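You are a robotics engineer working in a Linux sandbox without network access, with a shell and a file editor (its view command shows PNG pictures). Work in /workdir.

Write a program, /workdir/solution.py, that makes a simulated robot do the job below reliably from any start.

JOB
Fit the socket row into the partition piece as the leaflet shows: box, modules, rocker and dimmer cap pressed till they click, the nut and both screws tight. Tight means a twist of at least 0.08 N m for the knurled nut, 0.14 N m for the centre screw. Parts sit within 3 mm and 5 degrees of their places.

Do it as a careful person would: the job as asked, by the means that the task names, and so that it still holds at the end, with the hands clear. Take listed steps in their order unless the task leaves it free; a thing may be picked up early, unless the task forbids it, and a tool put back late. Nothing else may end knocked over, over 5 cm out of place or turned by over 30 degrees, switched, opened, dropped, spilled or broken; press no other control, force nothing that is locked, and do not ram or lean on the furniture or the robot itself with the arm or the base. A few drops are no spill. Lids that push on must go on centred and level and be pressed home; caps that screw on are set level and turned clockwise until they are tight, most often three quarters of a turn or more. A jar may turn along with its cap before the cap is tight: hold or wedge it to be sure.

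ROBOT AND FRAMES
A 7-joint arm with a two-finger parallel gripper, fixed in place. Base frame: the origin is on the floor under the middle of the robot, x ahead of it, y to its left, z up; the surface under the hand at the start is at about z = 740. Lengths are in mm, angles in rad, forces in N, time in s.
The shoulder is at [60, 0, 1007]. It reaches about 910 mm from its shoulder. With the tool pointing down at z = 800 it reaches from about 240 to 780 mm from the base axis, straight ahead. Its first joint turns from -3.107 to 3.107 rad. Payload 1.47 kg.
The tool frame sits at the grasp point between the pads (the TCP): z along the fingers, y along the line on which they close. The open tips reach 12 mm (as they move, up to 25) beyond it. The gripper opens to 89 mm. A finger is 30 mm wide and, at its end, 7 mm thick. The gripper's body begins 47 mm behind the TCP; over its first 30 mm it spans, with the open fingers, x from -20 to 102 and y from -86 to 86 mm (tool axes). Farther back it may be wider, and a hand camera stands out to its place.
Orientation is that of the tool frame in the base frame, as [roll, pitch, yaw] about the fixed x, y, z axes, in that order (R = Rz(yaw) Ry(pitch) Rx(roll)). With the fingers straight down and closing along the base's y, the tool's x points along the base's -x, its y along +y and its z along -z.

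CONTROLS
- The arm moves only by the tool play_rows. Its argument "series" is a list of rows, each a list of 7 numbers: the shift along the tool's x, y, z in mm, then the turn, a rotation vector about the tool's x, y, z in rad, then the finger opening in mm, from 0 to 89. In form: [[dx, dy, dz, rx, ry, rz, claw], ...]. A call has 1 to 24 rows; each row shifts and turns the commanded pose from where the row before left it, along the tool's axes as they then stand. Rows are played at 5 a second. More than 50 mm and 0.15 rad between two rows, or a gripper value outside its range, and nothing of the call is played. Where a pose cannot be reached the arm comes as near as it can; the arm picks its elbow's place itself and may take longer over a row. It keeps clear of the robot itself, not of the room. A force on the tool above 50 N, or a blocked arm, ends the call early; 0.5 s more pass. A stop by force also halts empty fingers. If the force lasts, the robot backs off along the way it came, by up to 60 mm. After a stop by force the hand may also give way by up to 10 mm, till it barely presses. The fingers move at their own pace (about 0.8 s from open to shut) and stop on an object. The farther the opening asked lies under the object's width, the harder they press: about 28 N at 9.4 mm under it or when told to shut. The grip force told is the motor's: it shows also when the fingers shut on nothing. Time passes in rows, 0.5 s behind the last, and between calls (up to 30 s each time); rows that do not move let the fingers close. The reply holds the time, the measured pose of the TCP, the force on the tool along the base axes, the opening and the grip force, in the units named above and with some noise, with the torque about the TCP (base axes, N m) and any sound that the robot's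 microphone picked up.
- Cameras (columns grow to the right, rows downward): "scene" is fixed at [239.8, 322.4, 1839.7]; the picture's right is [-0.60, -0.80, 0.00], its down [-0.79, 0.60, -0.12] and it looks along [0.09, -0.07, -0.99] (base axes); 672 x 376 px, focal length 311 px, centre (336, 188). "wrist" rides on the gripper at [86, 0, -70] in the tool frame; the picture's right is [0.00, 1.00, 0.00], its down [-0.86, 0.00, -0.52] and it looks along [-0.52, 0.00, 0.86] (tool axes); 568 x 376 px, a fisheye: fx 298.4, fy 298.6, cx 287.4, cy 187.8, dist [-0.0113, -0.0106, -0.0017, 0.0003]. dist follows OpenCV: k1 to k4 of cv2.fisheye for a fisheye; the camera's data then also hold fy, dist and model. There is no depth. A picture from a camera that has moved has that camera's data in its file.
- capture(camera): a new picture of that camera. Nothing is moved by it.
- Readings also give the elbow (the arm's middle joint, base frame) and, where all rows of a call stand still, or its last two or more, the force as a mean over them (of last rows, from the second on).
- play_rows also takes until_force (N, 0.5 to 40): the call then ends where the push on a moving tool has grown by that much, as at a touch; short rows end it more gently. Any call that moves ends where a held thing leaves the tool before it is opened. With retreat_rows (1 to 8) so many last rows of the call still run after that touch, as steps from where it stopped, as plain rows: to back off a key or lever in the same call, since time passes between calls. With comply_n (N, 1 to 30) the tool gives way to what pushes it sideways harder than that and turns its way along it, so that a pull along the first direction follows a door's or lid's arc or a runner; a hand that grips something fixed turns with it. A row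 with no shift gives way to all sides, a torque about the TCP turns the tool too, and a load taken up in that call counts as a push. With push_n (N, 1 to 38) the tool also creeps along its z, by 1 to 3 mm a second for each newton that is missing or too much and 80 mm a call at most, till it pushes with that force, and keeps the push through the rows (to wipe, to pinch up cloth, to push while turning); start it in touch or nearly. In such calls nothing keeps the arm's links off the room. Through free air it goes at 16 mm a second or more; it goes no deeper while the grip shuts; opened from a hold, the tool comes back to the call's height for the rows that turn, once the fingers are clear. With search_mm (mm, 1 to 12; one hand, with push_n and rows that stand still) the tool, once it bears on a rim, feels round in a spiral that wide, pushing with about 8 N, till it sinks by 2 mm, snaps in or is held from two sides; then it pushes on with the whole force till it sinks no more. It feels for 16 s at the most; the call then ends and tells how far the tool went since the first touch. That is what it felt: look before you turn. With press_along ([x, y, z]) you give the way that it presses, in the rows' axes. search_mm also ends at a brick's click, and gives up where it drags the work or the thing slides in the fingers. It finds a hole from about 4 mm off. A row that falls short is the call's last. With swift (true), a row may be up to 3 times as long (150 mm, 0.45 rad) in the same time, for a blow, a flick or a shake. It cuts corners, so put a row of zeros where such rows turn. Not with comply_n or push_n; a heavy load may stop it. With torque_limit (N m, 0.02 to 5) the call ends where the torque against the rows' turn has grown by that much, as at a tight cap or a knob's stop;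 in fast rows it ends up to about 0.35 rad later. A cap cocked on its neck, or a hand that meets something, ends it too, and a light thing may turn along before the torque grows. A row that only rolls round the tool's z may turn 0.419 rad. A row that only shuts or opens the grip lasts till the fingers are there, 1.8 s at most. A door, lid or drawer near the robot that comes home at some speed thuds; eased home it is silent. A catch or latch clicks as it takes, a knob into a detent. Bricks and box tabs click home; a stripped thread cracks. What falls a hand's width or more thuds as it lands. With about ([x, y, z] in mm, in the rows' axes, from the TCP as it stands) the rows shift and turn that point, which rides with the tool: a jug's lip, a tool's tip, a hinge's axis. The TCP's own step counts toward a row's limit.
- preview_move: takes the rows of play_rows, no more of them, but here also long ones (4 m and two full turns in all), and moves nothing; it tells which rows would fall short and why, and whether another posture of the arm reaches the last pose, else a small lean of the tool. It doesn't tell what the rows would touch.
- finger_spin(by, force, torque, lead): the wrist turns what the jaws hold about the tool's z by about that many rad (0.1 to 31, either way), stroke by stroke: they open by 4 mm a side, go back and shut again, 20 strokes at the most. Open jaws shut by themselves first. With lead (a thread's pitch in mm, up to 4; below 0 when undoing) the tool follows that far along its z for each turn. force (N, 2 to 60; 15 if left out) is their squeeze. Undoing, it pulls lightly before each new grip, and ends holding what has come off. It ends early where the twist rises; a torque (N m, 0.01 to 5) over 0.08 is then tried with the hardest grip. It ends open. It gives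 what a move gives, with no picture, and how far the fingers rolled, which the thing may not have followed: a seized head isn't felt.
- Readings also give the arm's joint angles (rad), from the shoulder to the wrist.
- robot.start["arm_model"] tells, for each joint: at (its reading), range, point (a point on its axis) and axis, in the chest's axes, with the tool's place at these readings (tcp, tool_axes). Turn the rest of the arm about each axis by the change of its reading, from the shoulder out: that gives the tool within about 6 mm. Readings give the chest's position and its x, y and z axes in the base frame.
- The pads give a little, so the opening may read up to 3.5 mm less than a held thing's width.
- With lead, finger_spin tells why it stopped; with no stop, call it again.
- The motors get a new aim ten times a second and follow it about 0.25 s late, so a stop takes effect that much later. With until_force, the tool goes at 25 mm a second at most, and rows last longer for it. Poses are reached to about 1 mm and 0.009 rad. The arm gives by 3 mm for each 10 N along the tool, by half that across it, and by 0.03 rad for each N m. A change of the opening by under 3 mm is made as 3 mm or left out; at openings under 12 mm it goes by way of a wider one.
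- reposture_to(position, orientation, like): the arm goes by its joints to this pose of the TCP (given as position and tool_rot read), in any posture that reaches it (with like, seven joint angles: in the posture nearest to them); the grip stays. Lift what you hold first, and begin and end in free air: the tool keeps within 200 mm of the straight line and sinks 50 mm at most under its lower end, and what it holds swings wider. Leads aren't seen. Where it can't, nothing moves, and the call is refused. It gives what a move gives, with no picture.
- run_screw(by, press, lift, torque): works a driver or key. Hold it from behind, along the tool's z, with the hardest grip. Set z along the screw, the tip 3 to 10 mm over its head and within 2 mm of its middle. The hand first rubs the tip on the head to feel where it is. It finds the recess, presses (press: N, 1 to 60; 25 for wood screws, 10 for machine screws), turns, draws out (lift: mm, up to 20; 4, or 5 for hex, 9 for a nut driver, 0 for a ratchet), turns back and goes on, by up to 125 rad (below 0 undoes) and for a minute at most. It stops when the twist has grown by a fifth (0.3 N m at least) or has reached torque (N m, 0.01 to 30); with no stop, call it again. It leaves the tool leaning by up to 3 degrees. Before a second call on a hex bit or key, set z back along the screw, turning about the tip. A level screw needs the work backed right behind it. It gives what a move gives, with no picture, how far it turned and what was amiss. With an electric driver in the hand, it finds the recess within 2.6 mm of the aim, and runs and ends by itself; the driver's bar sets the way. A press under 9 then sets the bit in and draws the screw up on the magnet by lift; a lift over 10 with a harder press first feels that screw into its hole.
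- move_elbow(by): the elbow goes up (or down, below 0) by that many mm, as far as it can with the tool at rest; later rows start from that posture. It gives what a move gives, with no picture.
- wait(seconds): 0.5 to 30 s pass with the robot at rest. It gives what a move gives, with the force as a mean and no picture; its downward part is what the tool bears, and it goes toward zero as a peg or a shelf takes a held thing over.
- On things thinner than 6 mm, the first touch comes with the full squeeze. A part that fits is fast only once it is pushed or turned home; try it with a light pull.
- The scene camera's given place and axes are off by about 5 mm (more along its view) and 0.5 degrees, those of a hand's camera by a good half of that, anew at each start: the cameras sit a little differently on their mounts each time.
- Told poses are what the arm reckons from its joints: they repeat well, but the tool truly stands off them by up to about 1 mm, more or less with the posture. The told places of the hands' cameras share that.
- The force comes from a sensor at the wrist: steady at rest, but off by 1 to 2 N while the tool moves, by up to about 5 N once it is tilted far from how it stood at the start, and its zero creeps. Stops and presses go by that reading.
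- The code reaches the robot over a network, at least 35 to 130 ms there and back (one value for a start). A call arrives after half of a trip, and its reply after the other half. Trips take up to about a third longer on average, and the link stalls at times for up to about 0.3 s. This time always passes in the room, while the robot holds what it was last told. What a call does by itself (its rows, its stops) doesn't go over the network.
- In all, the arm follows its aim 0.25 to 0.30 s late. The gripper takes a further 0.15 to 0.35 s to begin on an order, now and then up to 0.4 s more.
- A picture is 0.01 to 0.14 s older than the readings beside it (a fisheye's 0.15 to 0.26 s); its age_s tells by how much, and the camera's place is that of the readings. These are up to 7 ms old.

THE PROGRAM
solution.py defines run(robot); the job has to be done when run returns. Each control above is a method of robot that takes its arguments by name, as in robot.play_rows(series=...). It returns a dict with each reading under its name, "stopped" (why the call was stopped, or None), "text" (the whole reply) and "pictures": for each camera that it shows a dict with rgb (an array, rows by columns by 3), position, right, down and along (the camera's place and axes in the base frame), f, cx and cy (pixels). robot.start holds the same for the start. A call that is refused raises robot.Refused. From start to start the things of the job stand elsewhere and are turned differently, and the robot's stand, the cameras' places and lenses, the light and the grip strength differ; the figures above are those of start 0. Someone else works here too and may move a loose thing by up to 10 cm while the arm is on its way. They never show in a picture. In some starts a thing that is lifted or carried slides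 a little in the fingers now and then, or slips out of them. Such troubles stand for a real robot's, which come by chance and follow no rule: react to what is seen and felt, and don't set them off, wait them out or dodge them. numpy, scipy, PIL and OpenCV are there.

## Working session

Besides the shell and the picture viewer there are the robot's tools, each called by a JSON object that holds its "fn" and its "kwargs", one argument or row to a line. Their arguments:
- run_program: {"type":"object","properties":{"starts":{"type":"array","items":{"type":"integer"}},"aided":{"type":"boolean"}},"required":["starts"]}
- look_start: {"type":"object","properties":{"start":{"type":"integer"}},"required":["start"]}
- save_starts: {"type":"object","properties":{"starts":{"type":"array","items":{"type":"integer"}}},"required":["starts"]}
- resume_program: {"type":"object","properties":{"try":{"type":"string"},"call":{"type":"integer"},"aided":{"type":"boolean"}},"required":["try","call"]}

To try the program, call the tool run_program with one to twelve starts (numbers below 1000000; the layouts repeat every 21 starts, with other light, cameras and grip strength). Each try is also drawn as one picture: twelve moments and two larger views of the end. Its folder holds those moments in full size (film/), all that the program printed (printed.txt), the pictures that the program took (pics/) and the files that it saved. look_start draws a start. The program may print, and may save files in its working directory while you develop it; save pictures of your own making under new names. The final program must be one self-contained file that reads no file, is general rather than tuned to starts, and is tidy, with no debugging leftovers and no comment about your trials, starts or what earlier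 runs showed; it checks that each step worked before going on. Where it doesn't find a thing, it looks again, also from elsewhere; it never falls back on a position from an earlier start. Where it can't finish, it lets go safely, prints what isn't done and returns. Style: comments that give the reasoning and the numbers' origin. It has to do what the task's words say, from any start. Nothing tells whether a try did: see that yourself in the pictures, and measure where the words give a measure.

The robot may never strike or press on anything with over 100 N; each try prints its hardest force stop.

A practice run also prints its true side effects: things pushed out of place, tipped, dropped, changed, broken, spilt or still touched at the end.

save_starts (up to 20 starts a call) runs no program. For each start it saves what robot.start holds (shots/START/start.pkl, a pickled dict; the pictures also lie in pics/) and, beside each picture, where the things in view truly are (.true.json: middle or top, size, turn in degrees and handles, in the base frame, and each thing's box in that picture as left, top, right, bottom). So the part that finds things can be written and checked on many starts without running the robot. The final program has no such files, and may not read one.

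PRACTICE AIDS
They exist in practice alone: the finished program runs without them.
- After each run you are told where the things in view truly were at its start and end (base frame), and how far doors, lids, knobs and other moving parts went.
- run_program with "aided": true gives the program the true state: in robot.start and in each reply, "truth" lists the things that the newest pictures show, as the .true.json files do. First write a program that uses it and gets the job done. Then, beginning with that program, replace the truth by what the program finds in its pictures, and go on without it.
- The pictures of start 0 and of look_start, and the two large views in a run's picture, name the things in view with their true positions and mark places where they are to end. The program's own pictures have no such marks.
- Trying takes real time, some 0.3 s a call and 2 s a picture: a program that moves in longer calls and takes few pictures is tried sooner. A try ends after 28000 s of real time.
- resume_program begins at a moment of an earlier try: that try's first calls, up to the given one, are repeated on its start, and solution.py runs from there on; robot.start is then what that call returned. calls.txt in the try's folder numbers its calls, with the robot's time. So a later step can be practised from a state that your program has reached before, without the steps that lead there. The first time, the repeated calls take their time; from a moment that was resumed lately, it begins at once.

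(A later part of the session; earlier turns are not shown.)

```bash
cd /workdir && cat src/b_shapes.py
```

```text
# ---------------------------------------------------------------- shapes
# Sizes were measured in close pictures. A part's frame has its origin under its middle and
# its x along the row. An edge sample is: point, tangent, and the depth of the face under the
# edge, given below 0 where the edge is rounded and shows only as an outline.

def stroke(a, b, count, drop=0.):
    a, b = np.array(a, float), np.array(b, float)
    share = 0.06 + 0.88 * (np.arange(count)[:, None] + 0.5) / count
    return np.c_[a + (b - a) * share, np.tile((b - a) / norm(b - a), (count, 1)), np.full(count, drop)]


def rectangle(length, width, z, x=0., y=0., drop=0., pitch=3.):
    corners = [(x + i * length / 2, y + j * width / 2, z) for i, j in ((-1, -1), (1, -1), (1, 1), (-1, 1))]
    return np.vstack([stroke(corners[i], corners[(i + 1) % 4], max(2, int((length, width)[i % 2] / pitch)), drop)
                      for i in range(4)])


def circle(diameter, z, x=0., y=0., drop=0.):
    a = np.linspace(0, 2 * np.pi, max(10, int(diameter * 1.3)), endpoint=False)
    return np.c_[x + diameter / 2 * np.cos(a), y + diameter / 2 * np.sin(a), 0 * a + z,
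                 -np.sin(a), np.cos(a), 0 * a, 0 * a + drop]


def walls(length, width, low, high):
    """A block's foot and its upright edges."""
    return np.vstack([rectangle(length, width, low)] + [stroke((x, y, low), (x, y, high), int((high - low) / 3))
                                                        for x in (-length / 2, length / 2) for y in (-width / 2, width / 2)])


def barrel(diameter, height):
    """Lines down a round part's side, every 15 degrees."""
    ends = diameter / 2 * np.exp(1j * np.arange(24) * np.pi / 12)
    return np.vstack([stroke((end.real, end.imag, 0), (end.real, end.imag, height), 10) for end in ends])


def hole(edges):
    """Outlines run with the material on their left, so a hole's runs the other way round."""
    return edges * (1, 1, 1, -1, -1, -1, 1)


def apply_edges(T, edges):
    return np.c_[apply(T, edges[:, :3]), edges[:, 3:6] @ T[:3, :3].T, edges[:, 6]]


def block(length, width, low, high, x=0., y=0.):
    """A solid is the matrix that takes the cube from -1 to 1 to it, so poses move it."""
    return pose((x, y, (low + high) / 2)) @ np.diag([length / 2, width / 2, (high - low) / 2, 1])


def beam(a, b, half):
    """A solid round the line from a to b."""
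    solid = pose((a + b) / 2, Rotation.align_vectors([b - a], [UP])[0].as_rotvec())
    return solid @ np.diag([half, half, norm(b - a) / 2 + half / 2, 1])


def clearance(A, B, enough=40.):
    """The least gap between two sets of solids, by separating axes; below 0 they overlap."""
    apart = A[:, None, :3, 3] - B[None, :, :3, 3]
    size = [np.linalg.norm(S[:, :3, :3], axis=(1, 2)) for S in (A, B)]
    i, j = np.nonzero(np.linalg.norm(apart, axis=2) < size[0][:, None] + size[1] + enough)
    if not len(i):
        return enough
    a, b = A[i, :3, :3].swapaxes(1, 2), B[j, :3, :3].swapaxes(1, 2)
    axes = np.concatenate([a, b, np.cross(a[:, :, None], b[:, None]).reshape(-1, 9, 3)], 1)
    lengths = np.linalg.norm(axes, axis=2)
    gaps = np.abs((axes * apart[i, j, None]).sum(2)) - np.abs(axes @ np.concatenate([a, b], 1).swapaxes(1, 2)).sum(2)
    return min(enough, np.where(lengths > 1e-3, gaps / (lengths + 1e-9), -1e3).max(1).min())


def lowest(solids):
    return (solids[:, 2, 3] - np.abs(solids[:, 2, :3]).sum(1)).min()


def hidden(eye, points, solids, grow=0.):
    """Which points have a solid between them and the eye."""
    if not len(solids):
        return np.zeros(len(points), bool)
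    half = np.linalg.norm(solids[:, :3, :3], axis=1)[:, None]
    axes = solids[:, :3, :3] / half
    start = (eye - solids[:, None, :3, 3]) @ axes
    ray = (points - eye) @ axes + 1e-9
    a, b = (-half - grow - start) / ray, (half + grow - start) / ray
    enter, leave = np.minimum(a, b).max(2), np.maximum(a, b).min(2)
    return ((enter < leave) & (leave > 0) & (enter < 1)).any(0)


def spots(xs, ys, z):
    return np.array([(x, y, z) for x in xs for y in ys], float)


class Shape:
    """tone is the colour at the points of face, as tone() gives it. slack is how many pixels an
    edge may be off: more on a bevel, which shows now one border, now the other. turn is the
    range of headings that look different. The edges below are sought only once it has tumbled."""

    def __init__(self, edges, solids, tone, face, below=(), slack=0.8, turn=(0, 180)):
        self.edges, self.solids, self.tone, self.face = np.vstack(edges), np.array(solids), np.array(tone), face
        self.slack, self.turn, self.round = slack, turn, turn == (0, 0)
        reach = np.abs(self.solids[:, :3, 3]) + np.abs(self.solids[:, :3, :3]).sum(2)
        self.length, self.width, self.height = reach.max(0) * (2, 2, 1)
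        self.tumbled = copy(self)
        self.tumbled.edges, self.tumbled.tumbled = np.vstack([*edges, *below]), self.tumbled
        self.tumbled.slack = max(slack, 1.1)
        self.tumbled.samples = len(self.tumbled.edges) - 220 * self.round      # of a barrel's 24 lines only two show
        if self.round:
            self.tumbled.face = face - self.height / 2 * UP

    def middle(self, T):
        return apply(T, self.height / 2 * UP)

    def showing(self, T, eye):
        """The edge samples that the part itself leaves in sight. Of the lines down a round
        part's side only those show that lie on its outline."""
        points = apply(T, self.edges[:, :3])
        shown = ~hidden(eye, points, T @ self.solids, -0.4)
        if self.round:
            ray, out = apply(inv(T), eye)[:2] - self.edges[:, :2], self.edges[:, :2]
            grazing = np.abs((ray * out).sum(1)) < np.sin(7.5 * DEG) * np.linalg.norm(ray, axis=1) * np.linalg.norm(out, axis=1)
            shown = np.where(self.edges[:, 5] > 0.99, grazing, shown)
        return shown


PITCH = 71.                                  # from one place of the row to the next
PLACES = (np.arange(4) - 1.5) * PITCH
BOARD = 62.5                                 # the partition's top over the bench
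SLOT = (282., 68.2)                          # its opening
PLATE, BLOCK_TOP, BLOCK = 28., 38., 46.      # a module's plate, and the block that stands on it
BUSH = 10.                                   # the threaded bush on the dimmer module
RIM = 45.                                    # the box's rim over its bottom
FRAME_TOP, LEDGE = 12., 7.                   # the frame's face, and the ledge that bears the covers
COVER, COVER_FLOOR = 55., 9.                 # a cover's side, and the floor that bears its screw
LEANING = pose(turn=(57 * DEG, 0, 0))        # the leaflet's slope
BIT, DRIVER = 6., 225.6                      # the driver's tip and top over the bench when it is in its block
HEAD, SHANK, SCREW = 9., 10.5, 15.           # a screw: width of the head, length under it and in all
# A screw's frame is that of one lying on head and tip, with the head over the origin and the
# tip toward -x. This is where its tip then is, with z up its axis.
SCREW_TIP = pose((0, 0, 4.8), (0, 76.5 * DEG, 0)) @ pose((0, 0, -12.5))
WHITE, RED = (-0.12, 0.27, 0.39), (0.87, 0.2, -0.7)


def module(tone, *edges, extra=()):
    """Under the plate hangs a body with a catch on two sides."""
    return Shape([rectangle(70, 70, PLATE), rectangle(BLOCK, BLOCK, PLATE), rectangle(42, 42, BLOCK_TOP, drop=-10),
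                  rectangle(5, 5, PLATE, y=30), rectangle(5, 5, PLATE, y=-30), *edges],
                 [block(70, 70, PLATE - 1.5, PLATE), block(38, 38, 0, PLATE), block(BLOCK, 12, 10, PLATE),
                  block(BLOCK, BLOCK, PLATE - 4, PLATE + 6), block(42, 42, PLATE, BLOCK_TOP), *extra],
                 tone, spots((-15, 15), (-15, 15), BLOCK_TOP),
                 [walls(38, 38, 0, PLATE - 4), rectangle(BLOCK, BLOCK, PLATE - 1.5), rectangle(70, 70, PLATE - 1.5),
                  rectangle(5, 5, PLATE - 1.5, y=30), rectangle(5, 5, PLATE - 1.5, y=-30)])


def corners(z, out=19):
    return spots((-out, out), (-out, out), z)


def cover(height, bore, edges, solids, tone, **options):
    """Underneath, a cover is a tray that goes over its module's block."""
    tray = [block(COVER, 3.5, 0, 6, y=s * 25.75) for s in (-1, 1)] + [block(3.5, COVER, 0, 6, x=s * 25.75) for s in (-1, 1)]
    below = [walls(COVER, COVER, 0, height), rectangle(48, 48, 0), rectangle(48, 48, 6)] + [circle(bore, 6)] * (bore > 0)
    return Shape(edges, [block(COVER, COVER, 6, COVER_FLOOR), *tray, *solids], tone, corners(height), below, **options)


SHAPES = {
    "partition": Shape(
        [rectangle(340, 150, BOARD, drop=12, pitch=6), hole(rectangle(*SLOT, BOARD, drop=12, pitch=6))]
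        + [circle(7.3, BOARD, x, y) for x in (-150, 0, 150) for y in (-60, 60)],
        [block(340, 41, BOARD - 12.5, BOARD, y=s * 54.6) for s in (-1, 1)]
        + [block(29, 150, BOARD - 12.5, BOARD, x=s * 155.5) for s in (-1, 1)]
        + [block(340, 34, 0, BOARD - 12.5, y=s * 57) for s in (-1, 1)],
        (-0.34, 0.19, 0.24), spots((-100, -50, 50, 100), (-55, 55), BOARD),
        [rectangle(340, 150, BOARD - 12.5, pitch=6), rectangle(*SLOT, BOARD - 12.5, pitch=6), walls(340, 148, 0, BOARD - 12.5)]),
    # The leaflet leans back from its front edge, which is its origin; the slab stands for its prop too.
    "leaflet": Shape(
        [apply_edges(LEANING, stroke(a, b, count)) for a, b, count in
         (((-210, 0, 0), (210, 0, 0), 30), ((210, 0, 0), (210, 30, 0), 15), ((-210, 30, 0), (-210, 0, 0), 15))],
        [LEANING @ block(420, 316, -60, 0, y=158), block(420, 90, 0, 160, y=150)],
        (-0.08, 0.2, 0), apply(LEANING, spots(range(-190, 191, 20), (8, 30, 60), 0)), slack=1.5, turn=(-35, 35)),
    # The driver as it stands in its block: the cross on its top and the black pads on two sides.
    "driver": Shape(
        [rectangle(12, 2.7, DRIVER, pitch=1.5), rectangle(2.7, 12, DRIVER, pitch=1.5)]
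        + [apply_edges(pose((0, s * 21.5, 163.7), (np.pi / 2, 0, 0)), rectangle(25.9, 64, 0, pitch=2)) for s in (-1, 1)],
        [block(42, 42, 120, DRIVER), block(26, 26, 92, 120), block(6, 6, BIT, 92)], RED, corners(DRIVER - 12, 11),
        [walls(40, 40, 120, DRIVER), rectangle(40, 40, DRIVER), stroke((0, 0, BIT), (0, 0, 92), 20)]),
    # The block is as brown as the bench, so it is told by the driver that stands in it.
    "tool block": Shape(
        [rectangle(70, 105, 70), rectangle(12, 2.7, DRIVER, pitch=1), rectangle(2.7, 12, DRIVER, pitch=1)],
        [block(70, 105, 0, 70)], RED, corners(DRIVER, 11), slack=1.5),
    "box": Shape(
        [rectangle(286.6, 73.2, RIM, pitch=4), rectangle(276.4, 62.8, RIM, pitch=4)]
        + [circle(20, 3, x) for x in PLACES],
        [block(280.4, 2, 0, RIM, y=s * 32.4) for s in (-1, 1)] + [block(2, 66.8, 0, RIM, x=s * 139.2) for s in (-1, 1)]
        + [block(286, 5, RIM - 1, RIM, y=s * 34) for s in (-1, 1)] + [block(5, 73, RIM - 1, RIM, x=s * 140.7) for s in (-1, 1)]
        + [block(280, 66, 0, 2)] + [block(2, 64, 0, RIM - 3, x=x) for x in (-PITCH, 0, PITCH)]
        + [block(7, 7, 0, RIM + 1, x, s * 30) for x in PLACES for s in (-1, 1)],
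        (0.77, -0.5, -0.87), spots(np.r_[PLACES - 18, PLACES + 18], (-12, 12), 3), [walls(280.4, 66.8, 0, RIM - 1)]),
    "frame": Shape(
        [rectangle(292.4, 79.4, FRAME_TOP, drop=-12, pitch=4)] + [rectangle(47, 47, LEDGE, x, pitch=4) for x in PLACES]
        + [hole(rectangle(56, 56, FRAME_TOP, x, drop=5, pitch=4)) for x in PLACES],
        [block(294, 12.5, 0, FRAME_TOP, y=s * 34.25) for s in (-1, 1)]
        + [block(15, 81, 0, FRAME_TOP, x=x) for x in (-PITCH, 0, PITCH)]
        + [block(12.5, 81, 0, FRAME_TOP, x=s * 140.75) for s in (-1, 1)]
        + [block(280, 5, 0, LEDGE, y=s * 26) for s in (-1, 1)] + [block(24, 56, 0, LEDGE, x=x) for x in (-PITCH, 0, PITCH)]
        + [block(5, 56, 0, LEDGE, x=s * 132.5) for s in (-1, 1)],
        WHITE, spots((-PITCH, 0, PITCH), (-20, 0, 20), FRAME_TOP),
        [walls(294, 81, 0, FRAME_TOP)] + [rectangle(47, 47, 0, x, pitch=4) for x in PLACES]),
    "dimmer module": module((-0.8, -0.3, -0.1), extra=[block(BUSH, BUSH, BLOCK_TOP, 48), block(6, 6, 48, 60)]),
    "data module": module((-0.6, 0.9, -0.55), rectangle(5, 5, BLOCK_TOP), rectangle(12, 12, BLOCK_TOP, 14),
                          rectangle(12, 12, BLOCK_TOP, -14)),
    "power module": module((-0.11, 0.27, -0.8), rectangle(5, 5, BLOCK_TOP), circle(6, BLOCK_TOP, 9.5),
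                           circle(6, BLOCK_TOP, -9.5)),
    "switch module": module((-0.13, 0.28, -0.08), rectangle(14, 24, BLOCK_TOP)),
    "socket cover": cover(
        15, 5.3, [rectangle(COVER, COVER, 15, drop=15), hole(circle(38.1, 15, drop=6)), circle(5.3, COVER_FLOOR),
                  circle(5, COVER_FLOOR, 9.5), circle(5, COVER_FLOOR, -9.5)],
        [block(COVER, 8, 6, 15, y=s * 23.5) for s in (-1, 1)] + [block(8, COVER, 6, 15, x=s * 23.5) for s in (-1, 1)], RED),
    "data cover": cover(
        14, 5.3, [rectangle(16.8, 53.8, 14, s * 18.3, drop=5) for s in (-1, 1)]
        + [rectangle(12, 12, 14, s * 18, pitch=2) for s in (-1, 1)] + [circle(5.3, COVER_FLOOR)],
        [block(17.5, COVER, 6, 14, s * 18.75) for s in (-1, 1)], (-0.24, 0.43, 0.13)),
    "dimmer cover": cover(9, 10.6, [rectangle(COVER, COVER, 9, drop=9), circle(10.6, 9)], [], WHITE, turn=(0, 90)),
    "rocker": cover(13.2, 0, [rectangle(54, 54, 13.2, drop=13), stroke((-27, 0, 14), (27, 0, 14), 18)],
                    [block(54, 54, 6, 13.2)], (-0.13, 0.29, 0.1), slack=2.),
    # The cap is black but for the disc on its top; of its outline only the foot is sharp.
    "cap": Shape([circle(25.8, 22), circle(35.7, 20.5, drop=-20), circle(36.4, 0)],
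                 [flat(0, 0, 0, a * DEG) @ block(35, 9.4, 0, 20.5) for a in range(0, 180, 30)] + [block(18, 18, 0, 22)],
                 (-0.03, 0.1, -0.7), circle(31, 22)[:, :3], [circle(28.5, 0), barrel(36.2, 20)], slack=1.2, turn=(0, 0)),
    "nut": Shape([circle(21, 9, drop=9), circle(12, 9)], [flat(0, 0, 0, a * DEG) @ block(20.4, 5.4, 0, 9) for a in range(0, 180, 30)],
                 (0.05, -0.3, -0.1), circle(16.5, 9)[:, :3],
                 [circle(21, 0), circle(12, 0), barrel(21, 9)], turn=(0, 0)),
    # A hand screwdriver and a wooden strip with two holes are only in the way.
    "hand driver": Shape([rectangle(62, 32, 22, x=-57), rectangle(90, 5.4, 15, x=50, pitch=5)],
                         [block(106, 34, 0, 22, x=-53), block(100, 6, 0, 15, x=50)],
                         (-0.08, 0.23, -0.7), spots((-75, -60, -45), (-4, 4), 28), slack=2.5, turn=(0, 360)),
    "strip": Shape([rectangle(22, 90, 14), circle(5.4, 14, y=22.5), circle(5.4, 14, y=-22.5)], [block(22, 90, 0, 14)],
                   (0.07, -0.13, 0.05), spots((-4, 4), (-34, 0, 34), 14), slack=1.5),
    "screw": Shape([circle(HEAD, 0)], [SCREW_TIP @ block(4.5, 4.5, 0, SHANK), SCREW_TIP @ block(HEAD, HEAD, SHANK, SCREW)],
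                   None, None),
}


@lru_cache
def fingers(opening):
    """The fingers in the tool's frame. Their outline was felt against an edge: 7 mm thick at
    the tip, 14 up to 40 mm from it, then widening to the knuckle."""
    end = tip(opening)
    steps = (7, 0, 10), (14, 10, 40), (19, 40, 46), (26, 46, 52), (34, 52, 56), (43, 56, 75)
    return np.array([block(30, thick, end - far, end - near, y=side * (opening + thick) / 2)
                     for side in (-1, 1) for thick, near, far in steps])


@lru_cache
def hand_body(opening):
    """As the scene camera shows them: the fingers' links, the tapering body, the wrist's last
    link, the camera and its stalk, and a small box on the back."""
    return np.array([block(30, opening + 90, -85, -47), block(46, 98, -75, -47), block(58, 98, -105, -75),
                     block(76, 98, -150, -105), block(90, 100, -250, -150), block(36, 26, -102, -62, x=89),
                     block(44, 10, -128, -90, x=56), block(26, 38, -120, -78, x=-43)])


def hand(opening):
    return np.concatenate([fingers(opening), hand_body(opening)])
```

```bash
cd /workdir && ls runs/050*/ | head -30; cat runs/050*/printed.txt; grep -n "landed\|rubbed" runs/050*/trace.txt | cut -c1-110 | head -220
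```

```text
calls.txt
film
film.png
fit001_socket_cover.jpg
fit002_socket_cover.jpg
fit003_socket_cover.jpg
fit004_socket_cover.jpg
fit005_socket_cover.jpg
fit006_socket_cover.jpg
fit007_socket_cover.jpg
fit008_socket_cover.jpg
fit009_socket_cover.jpg
fit010_socket_cover.jpg
fit011_socket_cover.jpg
fit012_socket_cover.jpg
fit013_socket_cover.jpg
fit014_socket_cover.jpg
fit015_socket_cover.jpg
fit016_socket_cover.jpg
fit017_socket_cover.jpg
fit018_socket_cover.jpg
fit019_socket_cover.jpg
fit020_partition.jpg
fit021_socket_cover.jpg
fit022_socket_cover.jpg
fit023_socket_cover.jpg
fit024_socket_cover.jpg
fit025_socket_cover.jpg
fit026_socket_cover.jpg
fit027_socket_cover.jpg
socket cover (+0.0,+0.9,-0.4)4 z-0.1 F0 (+0.9,-0.4,-0.1)8 z0.1 F0 (+0.7,-0.2,+0.1)0 z-0.0 F1 (-0.9,+0.5,+0.0)3 z0.2 F1 (-0.3,+0.6,-0.2)5 z0.4 F0 (-0.1,-0.7,-0.1)3 z0.4 F0 (-0.6,-0.5,+0.3)6 z0.4 F1 (-0.4,-0.0,+0.6)7 z0.6 F3 in hand [ 0.69  0.18 29.93]
data cover (+0.9,+0.4,+0.0)4 z-0.1 F1 (-0.4,-0.7,+0.6)5 z-0.0 F1 (+0.0,-0.8,+0.1)0 z-0.2 F0 (+0.6,+0.2,+0.5)6 z-0.2 F1 (-0.9,+0.1,-0.0)7 z-0.1 F2 (-0.9,+0.3,+0.4)7 z0.0 F1 (+0.2,-0.5,+0.4)3 z0.1 F1 (+0.0,+0.0,+0.3)3 z0.0 F0 in hand [-0.14  0.21 29.42]
rocker (-0.7,+0.6,+0.2)4 z1.8 F1 (+0.6,-0.6,+0.4)FAIL7 z5.2 F1 (-0.6,-0.8,+0.4)6 z2.1 F0 (+0.7,+0.8,-0.0)7 z1.9 F1 (-0.5,-1.0,+0.2)FAIL7 z5.5 F0 (+0.4,+0.7,-0.3)7 z2.3 F1 (-0.6,+0.3,+0.4)3 z2.2 F0 (+0.9,-0.7,-0.0)FAIL7 z5.7 F0 in hand [ 1.67 -0.79 28.9 ]
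rocker the rocker does not click
dimmer cover (+0.8,-0.2,+0.1)FAIL7 z6.0 F1 (-1.0,+0.3,+0.5)0 z1.7 F1 (+0.7,+0.8,+0.2)3 z1.5 F0 (-0.5,+0.5,-0.3)3 z1.8 F0 (+0.7,-0.9,+0.4)6 z1.7 F0 (-0.7,-0.2,-0.2)3 z1.8 F0 (+0.4,-0.6,-0.1)7 z1.5 F1 (-1.0,-0.5,-0.1)0 z1.6 F1 in hand [-0.74  0.22 25.52]
42:landed 5.050189908983953 [-107.08    0.34   74.99]
55:landed 4.89344317403129 [-106.25   -0.74   74.83]
57:rubbed 0 -0.8190169681998896 [ 0.5 -0.5  5.4]
59:rubbed 1 2.8963905260355887 [-0.1  0.8  0.9]
62:landed -0.006556825968687008 [-107.12    0.26   69.93]
71:landed 4.86789058931538 [-107.84    0.52   74.8 ]
73:rubbed 0 -0.024535179737085855 [-0.5  0.3  5.1]
75:rubbed 1 -0.59965868189704 [ 0.  -0.7  5.2]
77:rubbed 2 -0.7065719994162691 [0.4 0.9 5.3]
79:rubbed 3 -0.21969384908550182 [0.7 0.1 5.2]
81:rubbed 4 -0.7950788037276197 [0.6 0.2 5.3]
83:rubbed 5 2.9866387168768824 [ 1.9 -1.2  0.6]
86:landed 0.16789058931533418 [-107.25    0.23   70.1 ]
95:landed 0.026876668078557486 [-106.99    0.3    69.96]
104:landed 4.766385711842759 [-106.36   -0.44   74.7 ]
106:rubbed 0 2.7803490398604254 [-0.2 -0.2  0.9]
109:landed 0.2663857118427586 [-106.81    0.     70.2 ]
118:landed 5.148907230413897 [-106.07   -1.36   75.09]
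120:rubbed 0 -0.5144780058528795 [ 0.4 -0.6  6.1]
122:rubbed 1 -0.09772946992643483 [0.3 0.2 4. ]
124:rubbed 2 2.398611529540176 [1.3 1.6 0.5]
127:landed 0.4489072304139654 [-107.35   -0.35   70.39]
136:landed 4.844874859854599 [-106.05    0.27   74.78]
138:rubbed 0 2.3628772469368187 [-0.4 -0.1  1.1]
141:landed 0.4448748598546217 [-107.11   -0.08   70.38]
150:landed 5.062534784104855 [-105.87    0.47   75.  ]
152:rubbed 0 -0.5210758942820348 [ 0.6 -0.3  5.4]
154:rubbed 1 -0.6082107165148045 [ 0.8 -0.3  5.2]
156:rubbed 2 0.09685509931773595 [0.5 0.5 3.7]
158:rubbed 3 2.6664915427774076 [-0.1  0.   0.9]
161:landed 0.4625347841048324 [-106.74   -0.31   70.4 ]
170:landed 4.817159373459049 [-105.72   -0.48   74.75]
172:rubbed 0 -0.8234893871874647 [-0.1 -0.7  6. ]
174:rubbed 1 -0.9029379168038076 [ 0.6 -0.3  5.5]
176:rubbed 2 0.29508701202883003 [0.6 0.2 5.1]
178:rubbed 3 -0.3146566697569142 [ 0.6 -0.2  5.9]
180:rubbed 4 2.6071900677042095 [ 1.5 -1.   1.3]
183:landed 0.6171593734590033 [-107.47   -0.19   70.55]
192:landed 5.44951034883934 [-109.37   -0.26   75.38]
194:rubbed 0 0.9632837021448495 [ 0.6 -0.5  3.8]
196:rubbed 1 0.8941227470104423 [-0.2 -1.7  5.8]
198:rubbed 2 0.3085927906982988 [0.8 0.4 5.4]
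200:rubbed 3 1.669173874908779 [ 1.3 -1.3  4.3]
203:landed 1.349510348839317 [-105.83    0.38   71.29]
273:landed 5.197447747601018 [-35.4    0.46  75.19]
286:landed 5.117074311556621 [-34.21   0.03  75.11]
288:rubbed 0 -0.5081674652723223 [-1.6  0.   6.1]
290:rubbed 1 2.8991616944513225 [-2.2  2.   1.3]
293:landed -0.0829256884434244 [-35.2   -0.23  69.91]
302:landed 4.776448131248685 [-35.95  -0.19  74.76]
304:rubbed 0 -0.8174467937487861 [-1.1  0.2  5.7]
306:rubbed 1 -0.49952869683977497 [-1.6  0.6  5.8]
308:rubbed 2 2.4800064592678837 [0.1 1.7 0.6]
311:landed -0.023551868751269467 [-35.01   0.13  69.97]
320:landed -0.19294058865204988 [-35.49  -0.52  69.79]
329:landed 5.290543382986584 [-34.82   0.09  75.28]
331:rubbed 0 -0.4218108939614922 [-1.8 -0.2  6.3]
333:rubbed 1 1.0031219534643014 [-2.9  1.5  4.4]
335:rubbed 2 -0.41176802577899707 [-1.6 -0.3  6.9]
337:rubbed 3 3.179691301120556 [-2.2  2.   1.8]
340:landed -0.20945661701341578 [-35.16  -0.56  69.78]
349:landed 4.8086262188660385 [-36.49   0.27  74.8 ]
351:rubbed 0 -1.0209907509059803 [-2.4 -0.8  6.2]
353:rubbed 1 -0.2922619155353914 [-1.4  0.9  4.9]
355:rubbed 2 0.18765776935777012 [-1.7 -0.1  4.8]
357:rubbed 3 -0.6104040891902969 [-2.   0.4  5.9]
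359:rubbed 4 2.4064687097936712 [-0.4  0.   0.5]
362:landed -0.09137378113393879 [-35.05  -0.82  69.9 ]
371:landed 5.014888616290477 [-36.28   0.35  75.01]
373:rubbed 0 -0.6179586328311188 [-1.2 -0.6  6.3]
375:rubbed 1 0.4085555834041088 [-1.5  0.1  5.8]
377:rubbed 2 -0.7077426892444691 [-1.4 -0.2  5.6]
379:rubbed 3 -0.30720824204138353 [-1.   1.   5.1]
381:rubbed 4 3.507591615870524 [-2.1  1.9  1. ]
384:landed 0.01488861629047733 [-35.02  -0.44  70.  ]
401:landed 4.686073421450033 [-34.89  -1.47  74.68]
403:rubbed 0 2.3755030195330846 [-0.6  2.1  1.1]
406:landed 0.08607342145000985 [-35.01   0.07  70.07]
415:landed 5.1531554431791164 [-35.95   0.1   75.15]
417:rubbed 0 2.9716359578466154 [-0.5  0.2  1.2]
420:landed 0.05315544317909371 [-35.34   0.31  70.04]
429:landed 0.29712792085047113 [-35.66  -0.07  70.29]
509:landed 4.982918229161669 [35.57  0.08 74.97]
530:landed 5.090453342794831 [35.35  0.33 75.07]
532:rubbed 0 -0.5964157479816095 [-1.  -0.1  6.5]
534:rubbed 1 2.2344333460019925 [0.3 2.2 0.7]
537:landed 1.7904533427947626 [35.48  0.28 71.78]
554:landed 5.224953785143043 [36.47 -1.17 75.21]
556:rubbed 0 0.12491688965440062 [ 0.9 -0.7  3.9]
558:rubbed 1 -0.8544096572430817 [-0.1  0.9  5.1]
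560:rubbed 2 -0.595101900945906 [-1.3 -0.6  6. ]
562:rubbed 3 0.5958906937952406 [0.6 2.8 2.8]
564:rubbed 4 -1.1571135867206976 [-1.8  0.6  8.7]
566:rubbed 5 0.533828528111485 [-4.5  2.1  5.5]
584:landed 5.483327314916892 [34.81 -1.3  75.47]
586:rubbed 0 0.3303091430315135 [-0.8 -1.   5.3]
588:rubbed 1 -0.6569954653435843 [-0.5  0.9  6.2]
590:rubbed 2 -0.08870177320329731 [-1.8 -0.2  6.5]
592:rubbed 3 2.3964034563294945 [2.1 3.6 0.6]
595:landed 2.0833273149169145 [34.94  0.27 72.07]
612:landed 5.7587525394098975 [36.11  0.89 75.74]
614:rubbed 0 0.022737003424822433 [-1.8  0.   6.7]
616:rubbed 1 -0.2562556248938108 [-2.3  0.   7.1]
618:rubbed 2 -0.09518532399340529 [-1.8 -0.7  6.5]
620:rubbed 3 1.0028087432663142 [-1.3  1.   4.5]
622:rubbed 4 3.3448957960757753 [-1.2  2.4  1.7]
625:landed 1.9587525394098293 [34.97  0.36 71.95]
642:landed 5.645657491269844 [34.97 -2.1  75.63]
644:rubbed 0 0.33029036859534244 [-0.9 -0.7  4.8]
646:rubbed 1 -0.5597389429350415 [0.3 0.5 5.9]
648:rubbed 2 -0.08526217299663585 [-2.3  0.6  6.4]
650:rubbed 3 -0.0938196873846664 [-1.7 -0.6  6.8]
652:rubbed 4 -0.6497431368595699 [-1.9  0.   8. ]
654:rubbed 5 0.6334651418325166 [-3.1  1.9  5.7]
672:landed 5.469703102261178 [36.7  -0.   75.46]
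674:rubbed 0 0.11984501552785787 [-1.6 -0.8  6. ]
676:rubbed 1 -0.6601599294707512 [-2.  -0.1  6.8]
678:rubbed 2 -0.18972747855809757 [-1.  -0.1  4.9]
680:rubbed 3 -0.21057671693085922 [-1.7  0.3  5.6]
682:rubbed 4 2.426534326963065 [-0.8  3.8  1.1]
685:landed 2.2697031022611327 [35.45  0.88 72.26]
702:landed 5.680594890061343 [35.04 -0.49 75.67]
704:rubbed 0 2.033328845377241 [-0.3  2.2  0.8]
707:landed 2.180594890061343 [34.59  1.06 72.17]
724:landed 5.638867601481934 [36.58 -0.37 75.63]
726:rubbed 0 0.23805227520597327 [-0.3 -1.   5.4]
728:rubbed 1 -0.7584853961614044 [-1.3  1.2  6.3]
730:rubbed 2 -0.28770501146073 [-1.1 -0.1  6. ]
732:rubbed 3 0.8094247576086673 [0.3 2.  4.6]
734:rubbed 4 -1.0542736551626604 [-1.6  0.9  7.7]
736:rubbed 5 0.1340310463994001 [-1.9  0.3  6.4]
754:landed 5.6494302181241665 [35.97 -1.32 75.63]
756:rubbed 0 0.14452766028762198 [-1.2  0.3  4.5]
758:rubbed 1 -0.6630711411827406 [-1.6  1.6  7.2]
760:rubbed 2 -0.1898308305575256 [-1.   0.4  5.9]
762:rubbed 3 0.7155657476032502 [-0.3  2.6  4. ]
764:rubbed 4 -0.6568824947676148 [-2.2  0.2  7.7]
766:rubbed 5 0.2352959261571641 [-0.5  0.6  4.7]
815:landed 5.486229092644862 [106.29   0.09  75.5 ]
828:landed 4.93050907452357 [107.48  -0.1   74.94]
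830:rubbed 0 -0.4235644716613933 [-2.3  0.5  5.2]
832:rubbed 1 -0.6928689136012736 [-1.9  0.7  6. ]
834:rubbed 2 -1.1059908589644465 [-3.5  1.4  6.3]
836:rubbed 3 0.3853397708033981 [-4.2  1.   5.8]
838:rubbed 4 -0.8924132062843455 [-3.5  1.7  7.1]
840:rubbed 5 -0.925086855609834 [-5.5 -0.1  7.2]
850:landed 1.65320092177285 [106.16  -0.15  71.67]
859:landed 5.05250186662181 [106.88   0.63  75.07]
861:rubbed 0 2.570365114488368 [-0.1  0.2  0.5]
864:landed 1.4525018666217875 [106.76   0.49  71.47]
873:landed 5.293035789985083 [106.28   0.84  75.31]
875:rubbed 0 2.673418492826954 [-0.8 -0.4  0.8]
878:landed 1.7930357899850833 [106.05   0.79  71.81]
887:landed 4.971174499573976 [107.24  -0.4   74.99]
889:rubbed 0 0.38643302587627204 [0.1 1.8 4.6]
891:rubbed 1 -0.18857447761070034 [-1.6  1.1  6.1]
893:rubbed 2 -1.0071216223030888 [-2.1  0.6  5.8]
895:rubbed 3 2.5841943321786403 [-0.1  3.6  0.8]
898:landed 1.6711744995740219 [106.78  -0.9   71.69]
907:landed 4.877676078059039 [105.64  -0.19  74.89]
909:rubbed 0 2.2652733621481502 [1.1 0.5 0.7]
912:landed 1.7776760780590166 [105.71   0.06  71.79]
921:landed 5.084554687856439 [107.2   -0.88  75.1 ]
923:rubbed 0 0.27546821776388697 [-1.   1.2  5.6]
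925:rubbed 1 -0.38879075127340457 [-1.8  1.1  7.4]
927:rubbed 2 -0.8077051046932411 [-2.3  2.2  6.4]
929:rubbed 3 0.9841804483914984 [-0.3  3.2  4.4]
931:rubbed 4 2.7136445888887692 [-0.6  4.1  2.4]
934:landed 1.4845546878564164 [107.08  -0.73  71.5 ]
943:landed 1.5553921704095046 [106.43  -0.98  71.57]
952:landed 4.866535360133753 [106.9    0.21  74.88]
954:rubbed 0 -0.7198758845455586 [-2.   0.1  6. ]
956:rubbed 1 0.611530018053486 [-1.2  0.2  4.6]
958:rubbed 2 2.4835299144018563 [-1.4  0.9  2.3]
961:landed 1.6665353601337074 [107.13  -0.91  71.68]
```

```bash
cd /workdir && diff <(sed -n '/def lower/,/def raise_grip/p' src_049/h_job.py) /dev/null; for d in runs/049_start* runs/045_start*; do echo $d $(grep -c "search_mm" $d/trace.txt); done; grep -h -B1 -A2 "search_mm" runs/049_start*/trace.txt | grep -v "^--" | cut -c1-260 | grep "landed\|search" | head -90
```

```text
1,28d0
<     def lower(self, T, entry, inside, reach=4):
<         """Bring the tool down toward T. A part that only grazes a rim slides on at the next
<         try; one that stays on it is felt round."""
<         arm, before = self.arm, np.inf
<         arm.line(raised(T, entry + 4), until_force=8)
<         self.rest = arm.force[2]
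<         for _ in range(6):
<             arm.line(raised(T, -3), step=2, until_force=5)
<             landed = arm.pose[2, 3] - T[2, 3]
<             say('landed', landed, self.where()[:3, 3])
<             if landed < inside:
<                 return True
<             if landed < before - 1.5 and landed > 15:
<                 before = landed
<                 continue
<             arm.push(10, 2, self.rest, search_mm=reach)
<             found = arm.pose[2, 3] - T[2, 3]
<             say('searched', found, self.where()[:3, 3])
<             arm.relax(self.rest)
<             if found < inside:
<                 return True
<             if landed - found > 1.5:
<                 T = pose((*(arm.pose - T)[:2, 3], 0)) @ T
<             arm.lift(3)
<             arm.line(raised(T, found + 3), step=3, until_force=5)
<         return False
< 
<     def raise_grip(self, name, place):
runs/049_start54 0
runs/049_start55 2
runs/049_start56 2
runs/049_start57 4
runs/049_start58 3
runs/049_start59 3
runs/049_start60 4
runs/049_start61 3
runs/049_start63 3
runs/049_start64 4
runs/049_start65 4
runs/049_start66 5
runs/045_start42 3
runs/045_start43 0
runs/045_start44 12
runs/045_start45 0
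runs/045_start46 2
runs/045_start47 4
runs/045_start48 3
runs/045_start49 0
runs/045_start50 1
runs/045_start51 4
runs/045_start52 5
runs/045_start53 2
landed 5.74716811507119 [-105.78    0.62   75.69]
  #363 rows2 {'push_n': 10, 'press_along': [-0.0011128449418680933, -0.0008082007281694502, 0.999999054193412], 'search_mm': 4} t 618.4 [387.4, 453.0, 840.6] F [-1.0, 5.2, 9.6] w 54.7 26.9 j3 0.01  | the tool went since the first touch: [-0.7, -0.4, -4.9]
searched 0.7471681150711902 [-105.9     0.46   70.69]
landed 4.670122641522994 [-36.24   0.68  74.65]
  #401 rows2 {'push_n': 10, 'press_along': [0.0017233423964160735, -0.0020350198181705156, 0.9999964443863409], 'search_mm': 4} t 678.2 [437.2, 403.3, 839.9] F [0.2, 0.1, 1.0] w 55.3 28.0 j3 0.07  | the tool went since the first touch: [0.4, -1.5, -4.8] | stop
searched -0.32987735847700606 [-35.18  -0.18  69.65]
landed 4.4592118085383845 [35.25  0.22 74.45]
  #767 rows2 {'push_n': 10, 'press_along': [-0.0044145403965653324, 0.0004205738526334678, 0.9999901674270211], 'search_mm': 4} t 1524.5 [487.2, -93.3, 844.1] F [-0.9, -4.2, 7.3] w 55.1 27.6 j3 -0.22  | the tool went since the first touch: [-9.7, 2.4, 0.3]
searched 4.4592118085383845 [33.21 -8.26 74.45]
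landed 4.059211808538407 [32.51 -1.35 74.05]
  #772 rows2 {'push_n': 10, 'press_along': [-0.0044145403965653324, 0.0004205738526334682, 0.9999901674270211], 'search_mm': 4} t 1541.7 [494.7, -93.6, 840.5] F [1.3, -0.7, 0.1] w 55.1 27.5 j3 -0.22  | the tool went since the first touch: [-0.8, -0.4, -3.2] | 
searched 0.8592118085383618 [33.65 -1.03 70.85]
landed 4.509839046616662 [-106.98   -0.76   74.51]
  #306 rows2 {'push_n': 10, 'press_along': [8.88665863732455e-05, 0.0005591921834541415, 0.999999839703403], 'search_mm': 4} t 520.1 [458.1, 382.8, 839.6] F [-1.0, -4.5, 9.2] w 54.8 27.7 j3 0.04  | the tool went since the first touch: [-0.2, 0.2, -0.1]
searched 0.10983904661668475 [-107.03    0.31   70.11]
landed 5.23332396114165 [-35.4    0.89  75.23]
  #363 rows2 {'push_n': 10, 'press_along': [0.02117011913516463, 0.0005832687575882626, 0.9997757177754215], 'search_mm': 4} t 606.7 [509.1, 333.6, 839.2] F [0.1, -0.1, 0.1] w 55.1 27.6 j3 0.03  | the tool went since the first touch: [-2.0, -0.5, -5.1] | stopp
searched 0.03332396114171843 [-36.17   0.05  70.03]
landed 3.717934787006243 [35.31  0.29 73.78]
  #601 rows2 {'push_n': 10, 'press_along': [-0.0353274164743244, 0.0004494703063605242, 0.9993756909299392], 'search_mm': 4} t 1024.5 [557.1, 285.2, 841.7] F [-0.5, -0.3, -0.1] w 54.8 27.1 j3 -0.03  | the tool went since the first touch: [-1.8, 1.6, -1.4] | st
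searched 2.117934787006334 [34.11  0.55 72.24]
landed 5.393919101244933 [106.97   0.1   75.45]
  #652 rows2 {'push_n': 10, 'press_along': [0.004774402843195387, -0.00122232501123741, 0.9999878554257836], 'search_mm': 4} t 1113.1 [610.3, 233.1, 836.9] F [-0.5, 1.2, -0.1] w 54.8 27.5 j3 0.00  | the tool went since the first touch: [-0.1, 0.8, -2.8] | stop
searched 2.0939191012448646 [106.5    0.44  72.15]
landed 4.906630604741963 [-106.25    0.27   74.87]
  #301 rows2 {'push_n': 10, 'press_along': [0.007656242443671498, -0.0014069710779989271, 0.999969700732992], 'search_mm': 4} t 497.7 [494.3, 95.9, 840.1] F [1.8, -0.7, 8.7] w 54.8 27.3 j3 -0.16  | the tool went since the first touch: [-0.6, -0.4, 0.4]
searched 0.2066306047420312 [-106.41    0.19   70.17]
landed 4.894365697836179 [-36.44   0.63  74.84]
  #339 rows2 {'push_n': 10, 'press_along': [-0.0011742156207842983, -0.002193226272623875, 0.9999969054833086], 'search_mm': 4} t 551.9 [494.5, 25.6, 838.6] F [0.4, 0.5, 1.0] w 54.8 27.9 j3 0.16  | the tool went since the first touch: [-0.1, -1.4, -5.0] | stop
searched -0.3056343021637531 [-35.24   0.1   69.64]
landed 4.952556364241332 [35.32  0.64 74.91]
  #524 rows2 {'push_n': 10, 'press_along': [0.005455986334388922, 0.0001412427589965307, 0.9999851060208856], 'search_mm': 4} t 871.5 [493.8, -45.7, 839.8] F [0.0, -0.2, 0.8] w 54.8 27.8 j3 -0.14  | the tool went since the first touch: [-2.8, -0.5, -3.3] | sto
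searched 1.0525563642412408 [35.67 -0.77 71.  ]
landed 4.985615135581611 [-36.07  -0.42  74.97]
  #363 rows2 {'push_n': 10, 'press_along': [-0.016421523688296448, 0.00233906012454598, 0.999862421714852], 'search_mm': 4} t 582.7 [402.5, 369.3, 839.8] F [-0.4, -0.1, 1.7] w 55.3 27.4 j3 0.04  | the tool went since the first touch: [0.4, 0.7, -4.8] | stopped
searched 0.08561513558152001 [-35.99   0.23  70.07]
landed 5.370699512876627 [35.54 -0.08 75.32]
  #574 rows2 {'push_n': 10, 'press_along': [-0.0034245892996190705, -0.00046460938808919516, 0.9999940281452911], 'search_mm': 4} t 946.9 [452.4, 318.0, 841.4] F [-0.3, -0.2, 2.8] w 55.3 27.9 j3 0.03  | the tool went since the first touch: [-0.5, -0.1, -3.0] |
searched 2.270699512876604 [35.45  0.61 72.24]
landed 5.430759233376193 [106.99  -0.75  75.46]
  #613 rows2 {'push_n': 10, 'press_along': [0.0036954720527774157, 0.000922539053687662, 0.9999927461776918], 'search_mm': 4} t 1007.6 [503.0, 268.4, 837.0] F [-0.1, -0.4, 1.6] w 55.3 27.8 j3 0.02  | the tool went since the first touch: [0.0, 1.2, -3.5] | stop
searched 1.7307592333761477 [106.13   0.86  71.76]
landed 4.715686451229203 [-105.81   -0.19   74.62]
  #338 rows2 {'push_n': 10, 'press_along': [0.0027077217992615226, -0.0009964688043721495, 0.9999958376376272], 'search_mm': 4} t 538.6 [417.1, -281.9, 839.2] F [-1.0, 0.4, 1.1] w 54.8 26.6 j3 -0.02  | the tool went since the first touch: [-0.5, 0.9, -4.4] | s
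searched -0.08431354877075137 [-106.51   -0.94   69.83]
landed 3.95560548732567 [34.68  1.37 73.92]
  #542 rows2 {'push_n': 10, 'press_along': [1.1006394388068355e-05, 0.002291470192909703, 0.9999973745181606], 'search_mm': 4} t 876.0 [321.4, -372.3, 842.7] F [-2.1, 2.8, 11.2] w 54.8 27.6 j3 0.08  | the tool went since the first touch: [1.9, 10.3, 0.1]
searched 3.6556054873257153 [26.74 -4.1  73.63]
landed 3.45560548732567 [35.2  -0.45 73.42]
  #547 rows2 {'push_n': 10, 'press_along': [1.1006394388068355e-05, 0.002291470192909703, 0.9999973745181606], 'search_mm': 4} t 898.0 [317.3, -381.1, 838.8] F [-4.4, -2.1, 5.1] w 54.8 27.4 j3 0.04  | the tool went since the first touch: [-0.3, 0.1, -3.2]
searched -0.24439451267437562 [35.49 -1.04 69.72]
landed 4.910483465165953 [106.88   0.82  74.93]
  #590 rows2 {'push_n': 10, 'press_along': [-0.0025274680648797662, 9.956860123249475e-05, 0.9999968009905205], 'search_mm': 4} t 971.4 [267.2, -432.2, 836.8] F [2.6, -2.9, 6.9] w 55.2 27.8 j3 -0.03  | the tool went since the first touch: [0.6, 0.0, -2.8]
searched 1.910483465165953 [106.85   1.42  71.93]
landed 5.040019649824103 [-34.02  -0.12  74.99]
  #589 rows2 {'push_n': 10, 'press_along': [0.0115608743524387, 0.0009644734859732482, 0.9999327057232912], 'search_mm': 4} t 1060.7 [473.1, 367.3, 839.5] F [0.6, -0.6, 1.8] w 55.3 27.2 j3 0.02  | the tool went since the first touch: [-1.8, 0.3, -4.3] | stoppe
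searched 0.44001964982408026 [-36.15  -0.01  70.39]
landed 4.7976062738526934 [34.81  0.28 74.8 ]
  #778 rows2 {'push_n': 10, 'press_along': [0.008181038083343684, -0.001662633741305884, 0.9999651525252873], 'search_mm': 4} t 1385.9 [523.4, 318.0, 840.4] F [-0.7, -5.0, 13.7] w 54.9 28.0 j3 0.03  | the tool went since the first touch: [-1.8, -0.7, -3.9]
searched 0.6976062738526707 [34.92 -0.32 70.7 ]
landed 4.783304175027865 [106.39   0.44  74.7 ]
  #833 rows2 {'push_n': 10, 'press_along': [-0.002768259782591088, 2.720670958670894e-06, 0.9999961683578462], 'search_mm': 4} t 1487.8 [573.1, 267.6, 839.1] F [5.2, -0.2, 10.6] w 54.9 26.1 j3 0.00  | the tool went since the first touch: [-0.9, -0.2, 0.4]
searched 0.38330417502788805 [105.99  -0.29  70.3 ]
landed 40.415747344173724 [-0.08  0.03 58.39]
  #83 rows2 {'push_n': 10, 'press_along': [-0.005177483452973075, 0.0013250072508731942, 0.9999857189084649], 'search_mm': 4} t 154.0 [497.9, 343.4, 802.5] F [-1.1, -10.2, 7.2] w 1.9 24.2 j3 0.05  | the tool went since the first touch: [-0.6, 0.2, -0.6]
searched 0.5157473441737466 [ 0.11  0.19 18.5 ]
landed 2.49601275505961 [-0.12 -0.54 65.5 ]
  #255 rows2 {'push_n': 10, 'press_along': [-0.001725262391805079, 0.0007956463308074411, 0.9999981952066692], 'search_mm': 4} t 426.4 [498.2, 343.0, 817.8] F [-0.1, -0.3, 0.0] w 80.6 27.7 j3 -0.04  | the tool went since the first touch: [-0.2, -0.1, -1.3] | s
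searched -2.00398724494039 [-0.3  -0.72 61.  ]
landed 4.733850839918318 [-106.02    0.56   74.66]
  #289 rows2 {'push_n': 10, 'press_along': [0.007227852298294466, -0.0003029898030674034, 0.9999738328318063], 'search_mm': 4} t 479.7 [424.1, 419.2, 840.0] F [0.3, -0.6, 0.2] w 54.7 27.1 j3 0.07  | the tool went since the first touch: [-0.4, 0.9, -4.1] | stop
searched 0.5338508399182729 [-107.      0.49   70.46]
landed 40.00948118827273 [-0.5   0.34 57.98]
  #103 rows2 {'push_n': 10, 'press_along': [-0.00028121758000824906, 0.000962361673174306, 0.999999497388215], 'search_mm': 4} t 185.9 [494.6, -9.6, 803.0] F [2.7, -1.9, 2.2] w 2.4 24.3 j3 0.08  | the tool went since the first touch: [-0.7, 0.3, -1.0]
searched 0.5094811882727299 [ 0.06 -0.39 18.49]
landed 3.2069475726790415 [ 0.08  0.13 66.21]
  #273 rows2 {'push_n': 10, 'press_along': [-0.0010319116582514839, -0.0021694473998625096, 0.9999971143239909], 'search_mm': 4} t 466.8 [495.0, -10.3, 818.2] F [0.7, -0.4, 0.2] w 80.9 27.8 j3 0.22  | the tool went since the first touch: [-0.5, 0.0, -1.2] | st
searched -1.4930524273208903 [-0.08 -0.06 61.51]
landed 2.9931378846960115 [35.74  0.24 72.97]
  #480 rows2 {'push_n': 10, 'press_along': [-0.003076531614495596, -0.0003710933655347113, 0.9999951986099429], 'search_mm': 4} t 801.2 [494.0, -42.5, 838.3] F [4.8, -4.5, 7.1] w 54.7 27.8 j3 -0.27  | the tool went since the first touch: [-1.2, 3.7, -3.2]
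searched -0.3068621153040567 [32.44 -0.53 69.68]
landed 5.244809676678074 [105.87  -0.17  75.24]
  #524 rows2 {'push_n': 10, 'press_along': [-0.0019407866909977398, -0.0033252434693312074, 0.9999925880239762], 'search_mm': 4} t 864.6 [493.6, -116.4, 837.5] F [-0.2, -1.1, 0.9] w 55.1 28.0 j3 -0.36  | the tool went since the first touch: [-0.8, -0.5, -3.1] 
searched 2.2448096766780736 [106.54  -1.1   72.24]
landed 4.770972434486225 [-106.87    0.15   74.76]
  #334 rows2 {'push_n': 10, 'press_along': [0.004899890842959937, 0.001880090437630605, 0.9999862280700037], 'search_mm': 4} t 540.1 [495.5, 96.9, 839.6] F [0.1, 0.5, -0.2] w 54.7 27.4 j3 -0.24  | the tool went since the first touch: [0.1, 0.1, -4.9] | stopped
searched -0.3290275655137975 [-106.82    0.04   69.67]
landed 4.8760974505602235 [-35.23   1.74  74.84]
  #359 rows2 {'push_n': 10, 'press_along': [0.011687059145709878, 0.0003957324266392561, 0.9999316256846621], 'search_mm': 4} t 575.3 [494.7, 26.1, 839.4] F [-0.3, 0.1, 0.4] w 54.7 27.4 j3 -0.05  | the tool went since the first touch: [-1.7, 0.7, -5.0] | stopp
searched -0.22390254943979926 [-36.03  -0.3   69.74]
```

```bash
cd /workdir && cat dev/t7.py dev/ed.py; grep "== saved" runs/049_start59/trace.txt runs/049_start60/trace.txt runs/049_start55/trace.txt; sed -n 1,60p src/c_vision.py
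```

```text
def go(b,first=None,last=None):
    steps=b.steps()
    if first: steps=steps[[s[0] for s in steps].index(first)+1:]
    for what,step,*a in steps:
        t=b.attempt(step,*a)
        if t: print('FAILED',what,t); return
        save(b,what)
        if what==last: return
    print('ALL DONE')
def run(robot):
  try: go(Job(robot))
  finally: dump()
def sub(f,a,b):
    f='/workdir/src/'+f if '/' not in f else f
    s=open(f).read(); assert s.count(a)==1,(f,a[:60],s.count(a)); open(f,'w').write(s.replace(a,b))
def between_(f,a,b,new):
    """replace from the start of a up to (not including) b; b None = end of file"""
    f='/workdir/src/'+f if '/' not in f else f
    s=open(f).read(); assert s.count(a)==1,(f,a,s.count(a)); i=s.index(a); j=s.index(b,i+1) if b else len(s); open(f,'w').write(s[:i]+new+s[j:])
runs/049_start59/trace.txt:== saved finding the parts at call 64
runs/049_start59/trace.txt:== saved clearing the opening at call 64
runs/049_start59/trace.txt:== saved the box at call 98
runs/049_start59/trace.txt:== saved the power module at call 128
runs/049_start59/trace.txt:== saved the data module at call 158
runs/049_start59/trace.txt:== saved the switch module at call 187
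runs/049_start59/trace.txt:== saved the dimmer module at call 237
runs/049_start59/trace.txt:== saved the frame at call 282
runs/049_start59/trace.txt:== saved the socket cover at call 315
runs/049_start59/trace.txt:== saved the data cover at call 370
runs/049_start59/trace.txt:== saved the data cover's screw at call 415
runs/049_start59/trace.txt:== saved the socket cover's screw at call 462
runs/049_start59/trace.txt:== saved tightening the screws at call 524
runs/049_start59/trace.txt:== saved the rocker at call 586
runs/049_start59/trace.txt:== saved the dimmer cover at call 620
runs/049_start59/trace.txt:== saved the nut at call 648
runs/049_start59/trace.txt:== saved the cap at call 676
runs/049_start60/trace.txt:== saved finding the parts at call 81
runs/049_start60/trace.txt:== saved clearing the opening at call 102
runs/049_start60/trace.txt:== saved the box at call 130
runs/049_start60/trace.txt:== saved the power module at call 158
runs/049_start60/trace.txt:== saved the data module at call 207
runs/049_start60/trace.txt:== saved the switch module at call 236
runs/049_start60/trace.txt:== saved the dimmer module at call 266
runs/049_start60/trace.txt:== saved the frame at call 311
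runs/049_start60/trace.txt:== saved the socket cover at call 345
runs/049_start60/trace.txt:== saved the data cover at call 378
runs/049_start60/trace.txt:== saved the data cover's screw at call 403
runs/049_start60/trace.txt:== saved the socket cover's screw at call 430
runs/049_start60/trace.txt:== saved tightening the screws at call 490
runs/049_start60/trace.txt:== saved the rocker at call 563
runs/049_start60/trace.txt:== saved the dimmer cover at call 600
runs/049_start60/trace.txt:== saved the nut at call 628
runs/049_start60/trace.txt:== saved the cap at call 655
runs/049_start55/trace.txt:== saved finding the parts at call 64
runs/049_start55/trace.txt:== saved clearing the opening at call 84
runs/049_start55/trace.txt:== saved the box at call 113
runs/049_start55/trace.txt:== saved the power module at call 144
runs/049_start55/trace.txt:== saved the data module at call 174
runs/049_start55/trace.txt:== saved the switch module at call 225
runs/049_start55/trace.txt:== saved the dimmer module at call 254
runs/049_start55/trace.txt:== saved trouble283 at call 283
runs/049_start55/trace.txt:== saved the frame at call 336
runs/049_start55/trace.txt:== saved the socket cover at call 373
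runs/049_start55/trace.txt:== saved the data cover at call 408
runs/049_start55/trace.txt:== saved the data cover's screw at call 433
runs/049_start55/trace.txt:== saved trouble540 at call 540
runs/049_start55/trace.txt:== saved trouble655 at call 655
runs/049_start55/trace.txt:== saved trouble770 at call 770
runs/049_start55/trace.txt:== saved trouble885 at call 885


# ---------------------------------------------------------------- pictures

class View:
    """A picture and its camera. mount is the error of the told camera pose, in its own axes."""

    def __init__(self, picture, tool=None, opening=0., on_tool=None):
        self.data, self.tool, self.opening = picture, tool, opening
        self.rgb = cv2.GaussianBlur(picture["rgb"].astype(np.float32), (0, 0), 0.6)
        axes = np.array([picture["right"], picture["down"], picture["along"]]).T
        self.told = self.camera = pose(picture["position"], Rotation.from_matrix(axes).as_rotvec())
        if on_tool is not None:
            self.told = self.camera = tool @ on_tool
        self.fingers = [] if tool is None else tool @ fingers(opening)
        self.explain(())

    def mounted(self, mount):
        self.camera = self.told @ mount
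        return self

    @property
    def eye(self):
        return self.camera[:3, 3]

    def project(self, points):
        data = self.data
        x, y, z = np.moveaxis((points - self.eye) @ self.camera[:3, :3], -1, 0)
        if "dist" in data:
            radius = np.hypot(x, y) + 1e-9
            angle = np.arctan2(radius, z)
            scale = angle * np.polyval([*data["dist"][::-1], 1], angle ** 2) / radius
        else:
            scale = 1 / np.maximum(z, 1e-3)
        return np.stack([data["f"] * scale * x + data["cx"], data.get("fy", data["f"]) * scale * y + data["cy"]], -1)

    def ground(self, pixels, height):
        """The points at that height which these pixels show."""
        data = self.data
        xy = (np.asarray(pixels, float) - (data["cx"], data["cy"])) / (data["f"], data.get("fy", data["f"]))
        radius = np.linalg.norm(xy, axis=-1, keepdims=True) + 1e-9
        angle = radius if "dist" in data else np.arctan(radius)
        for _ in range(5 * ("dist" in data)):
            angle = radius / np.polyval([*data["dist"][::-1], 1], angle ** 2)
        ray = np.concatenate([xy / radius * np.sin(angle), np.cos(angle)], -1) @ self.camera[:3, :3].T
        return self.eye + ray * (height - self.eye[2]) / np.minimum(ray[..., 2:], -1e-3)

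    def inside(self, pixels):
        """Within the picture, and within the fisheye's round field, which ends at 315 px."""
        height, width = self.rgb.shape[:2]
        u, v = pixels[..., 0], pixels[..., 1]
        good = (u > 4) & (u < width - 5) & (v > 4) & (v < height - 5)
        if "dist" in self.data:
            good &= (np.hypot(u - self.data["cx"], v - self.data["cy"]) < 305) & (v < height - 16)
        return good

    def sample(self, pixels, image=None):
        pixels = pixels.astype(np.float32)
        return cv2.remap(self.rgb if image is None else image, pixels[..., 0], pixels[..., 1], cv2.INTER_CUBIC).clip(0)
```

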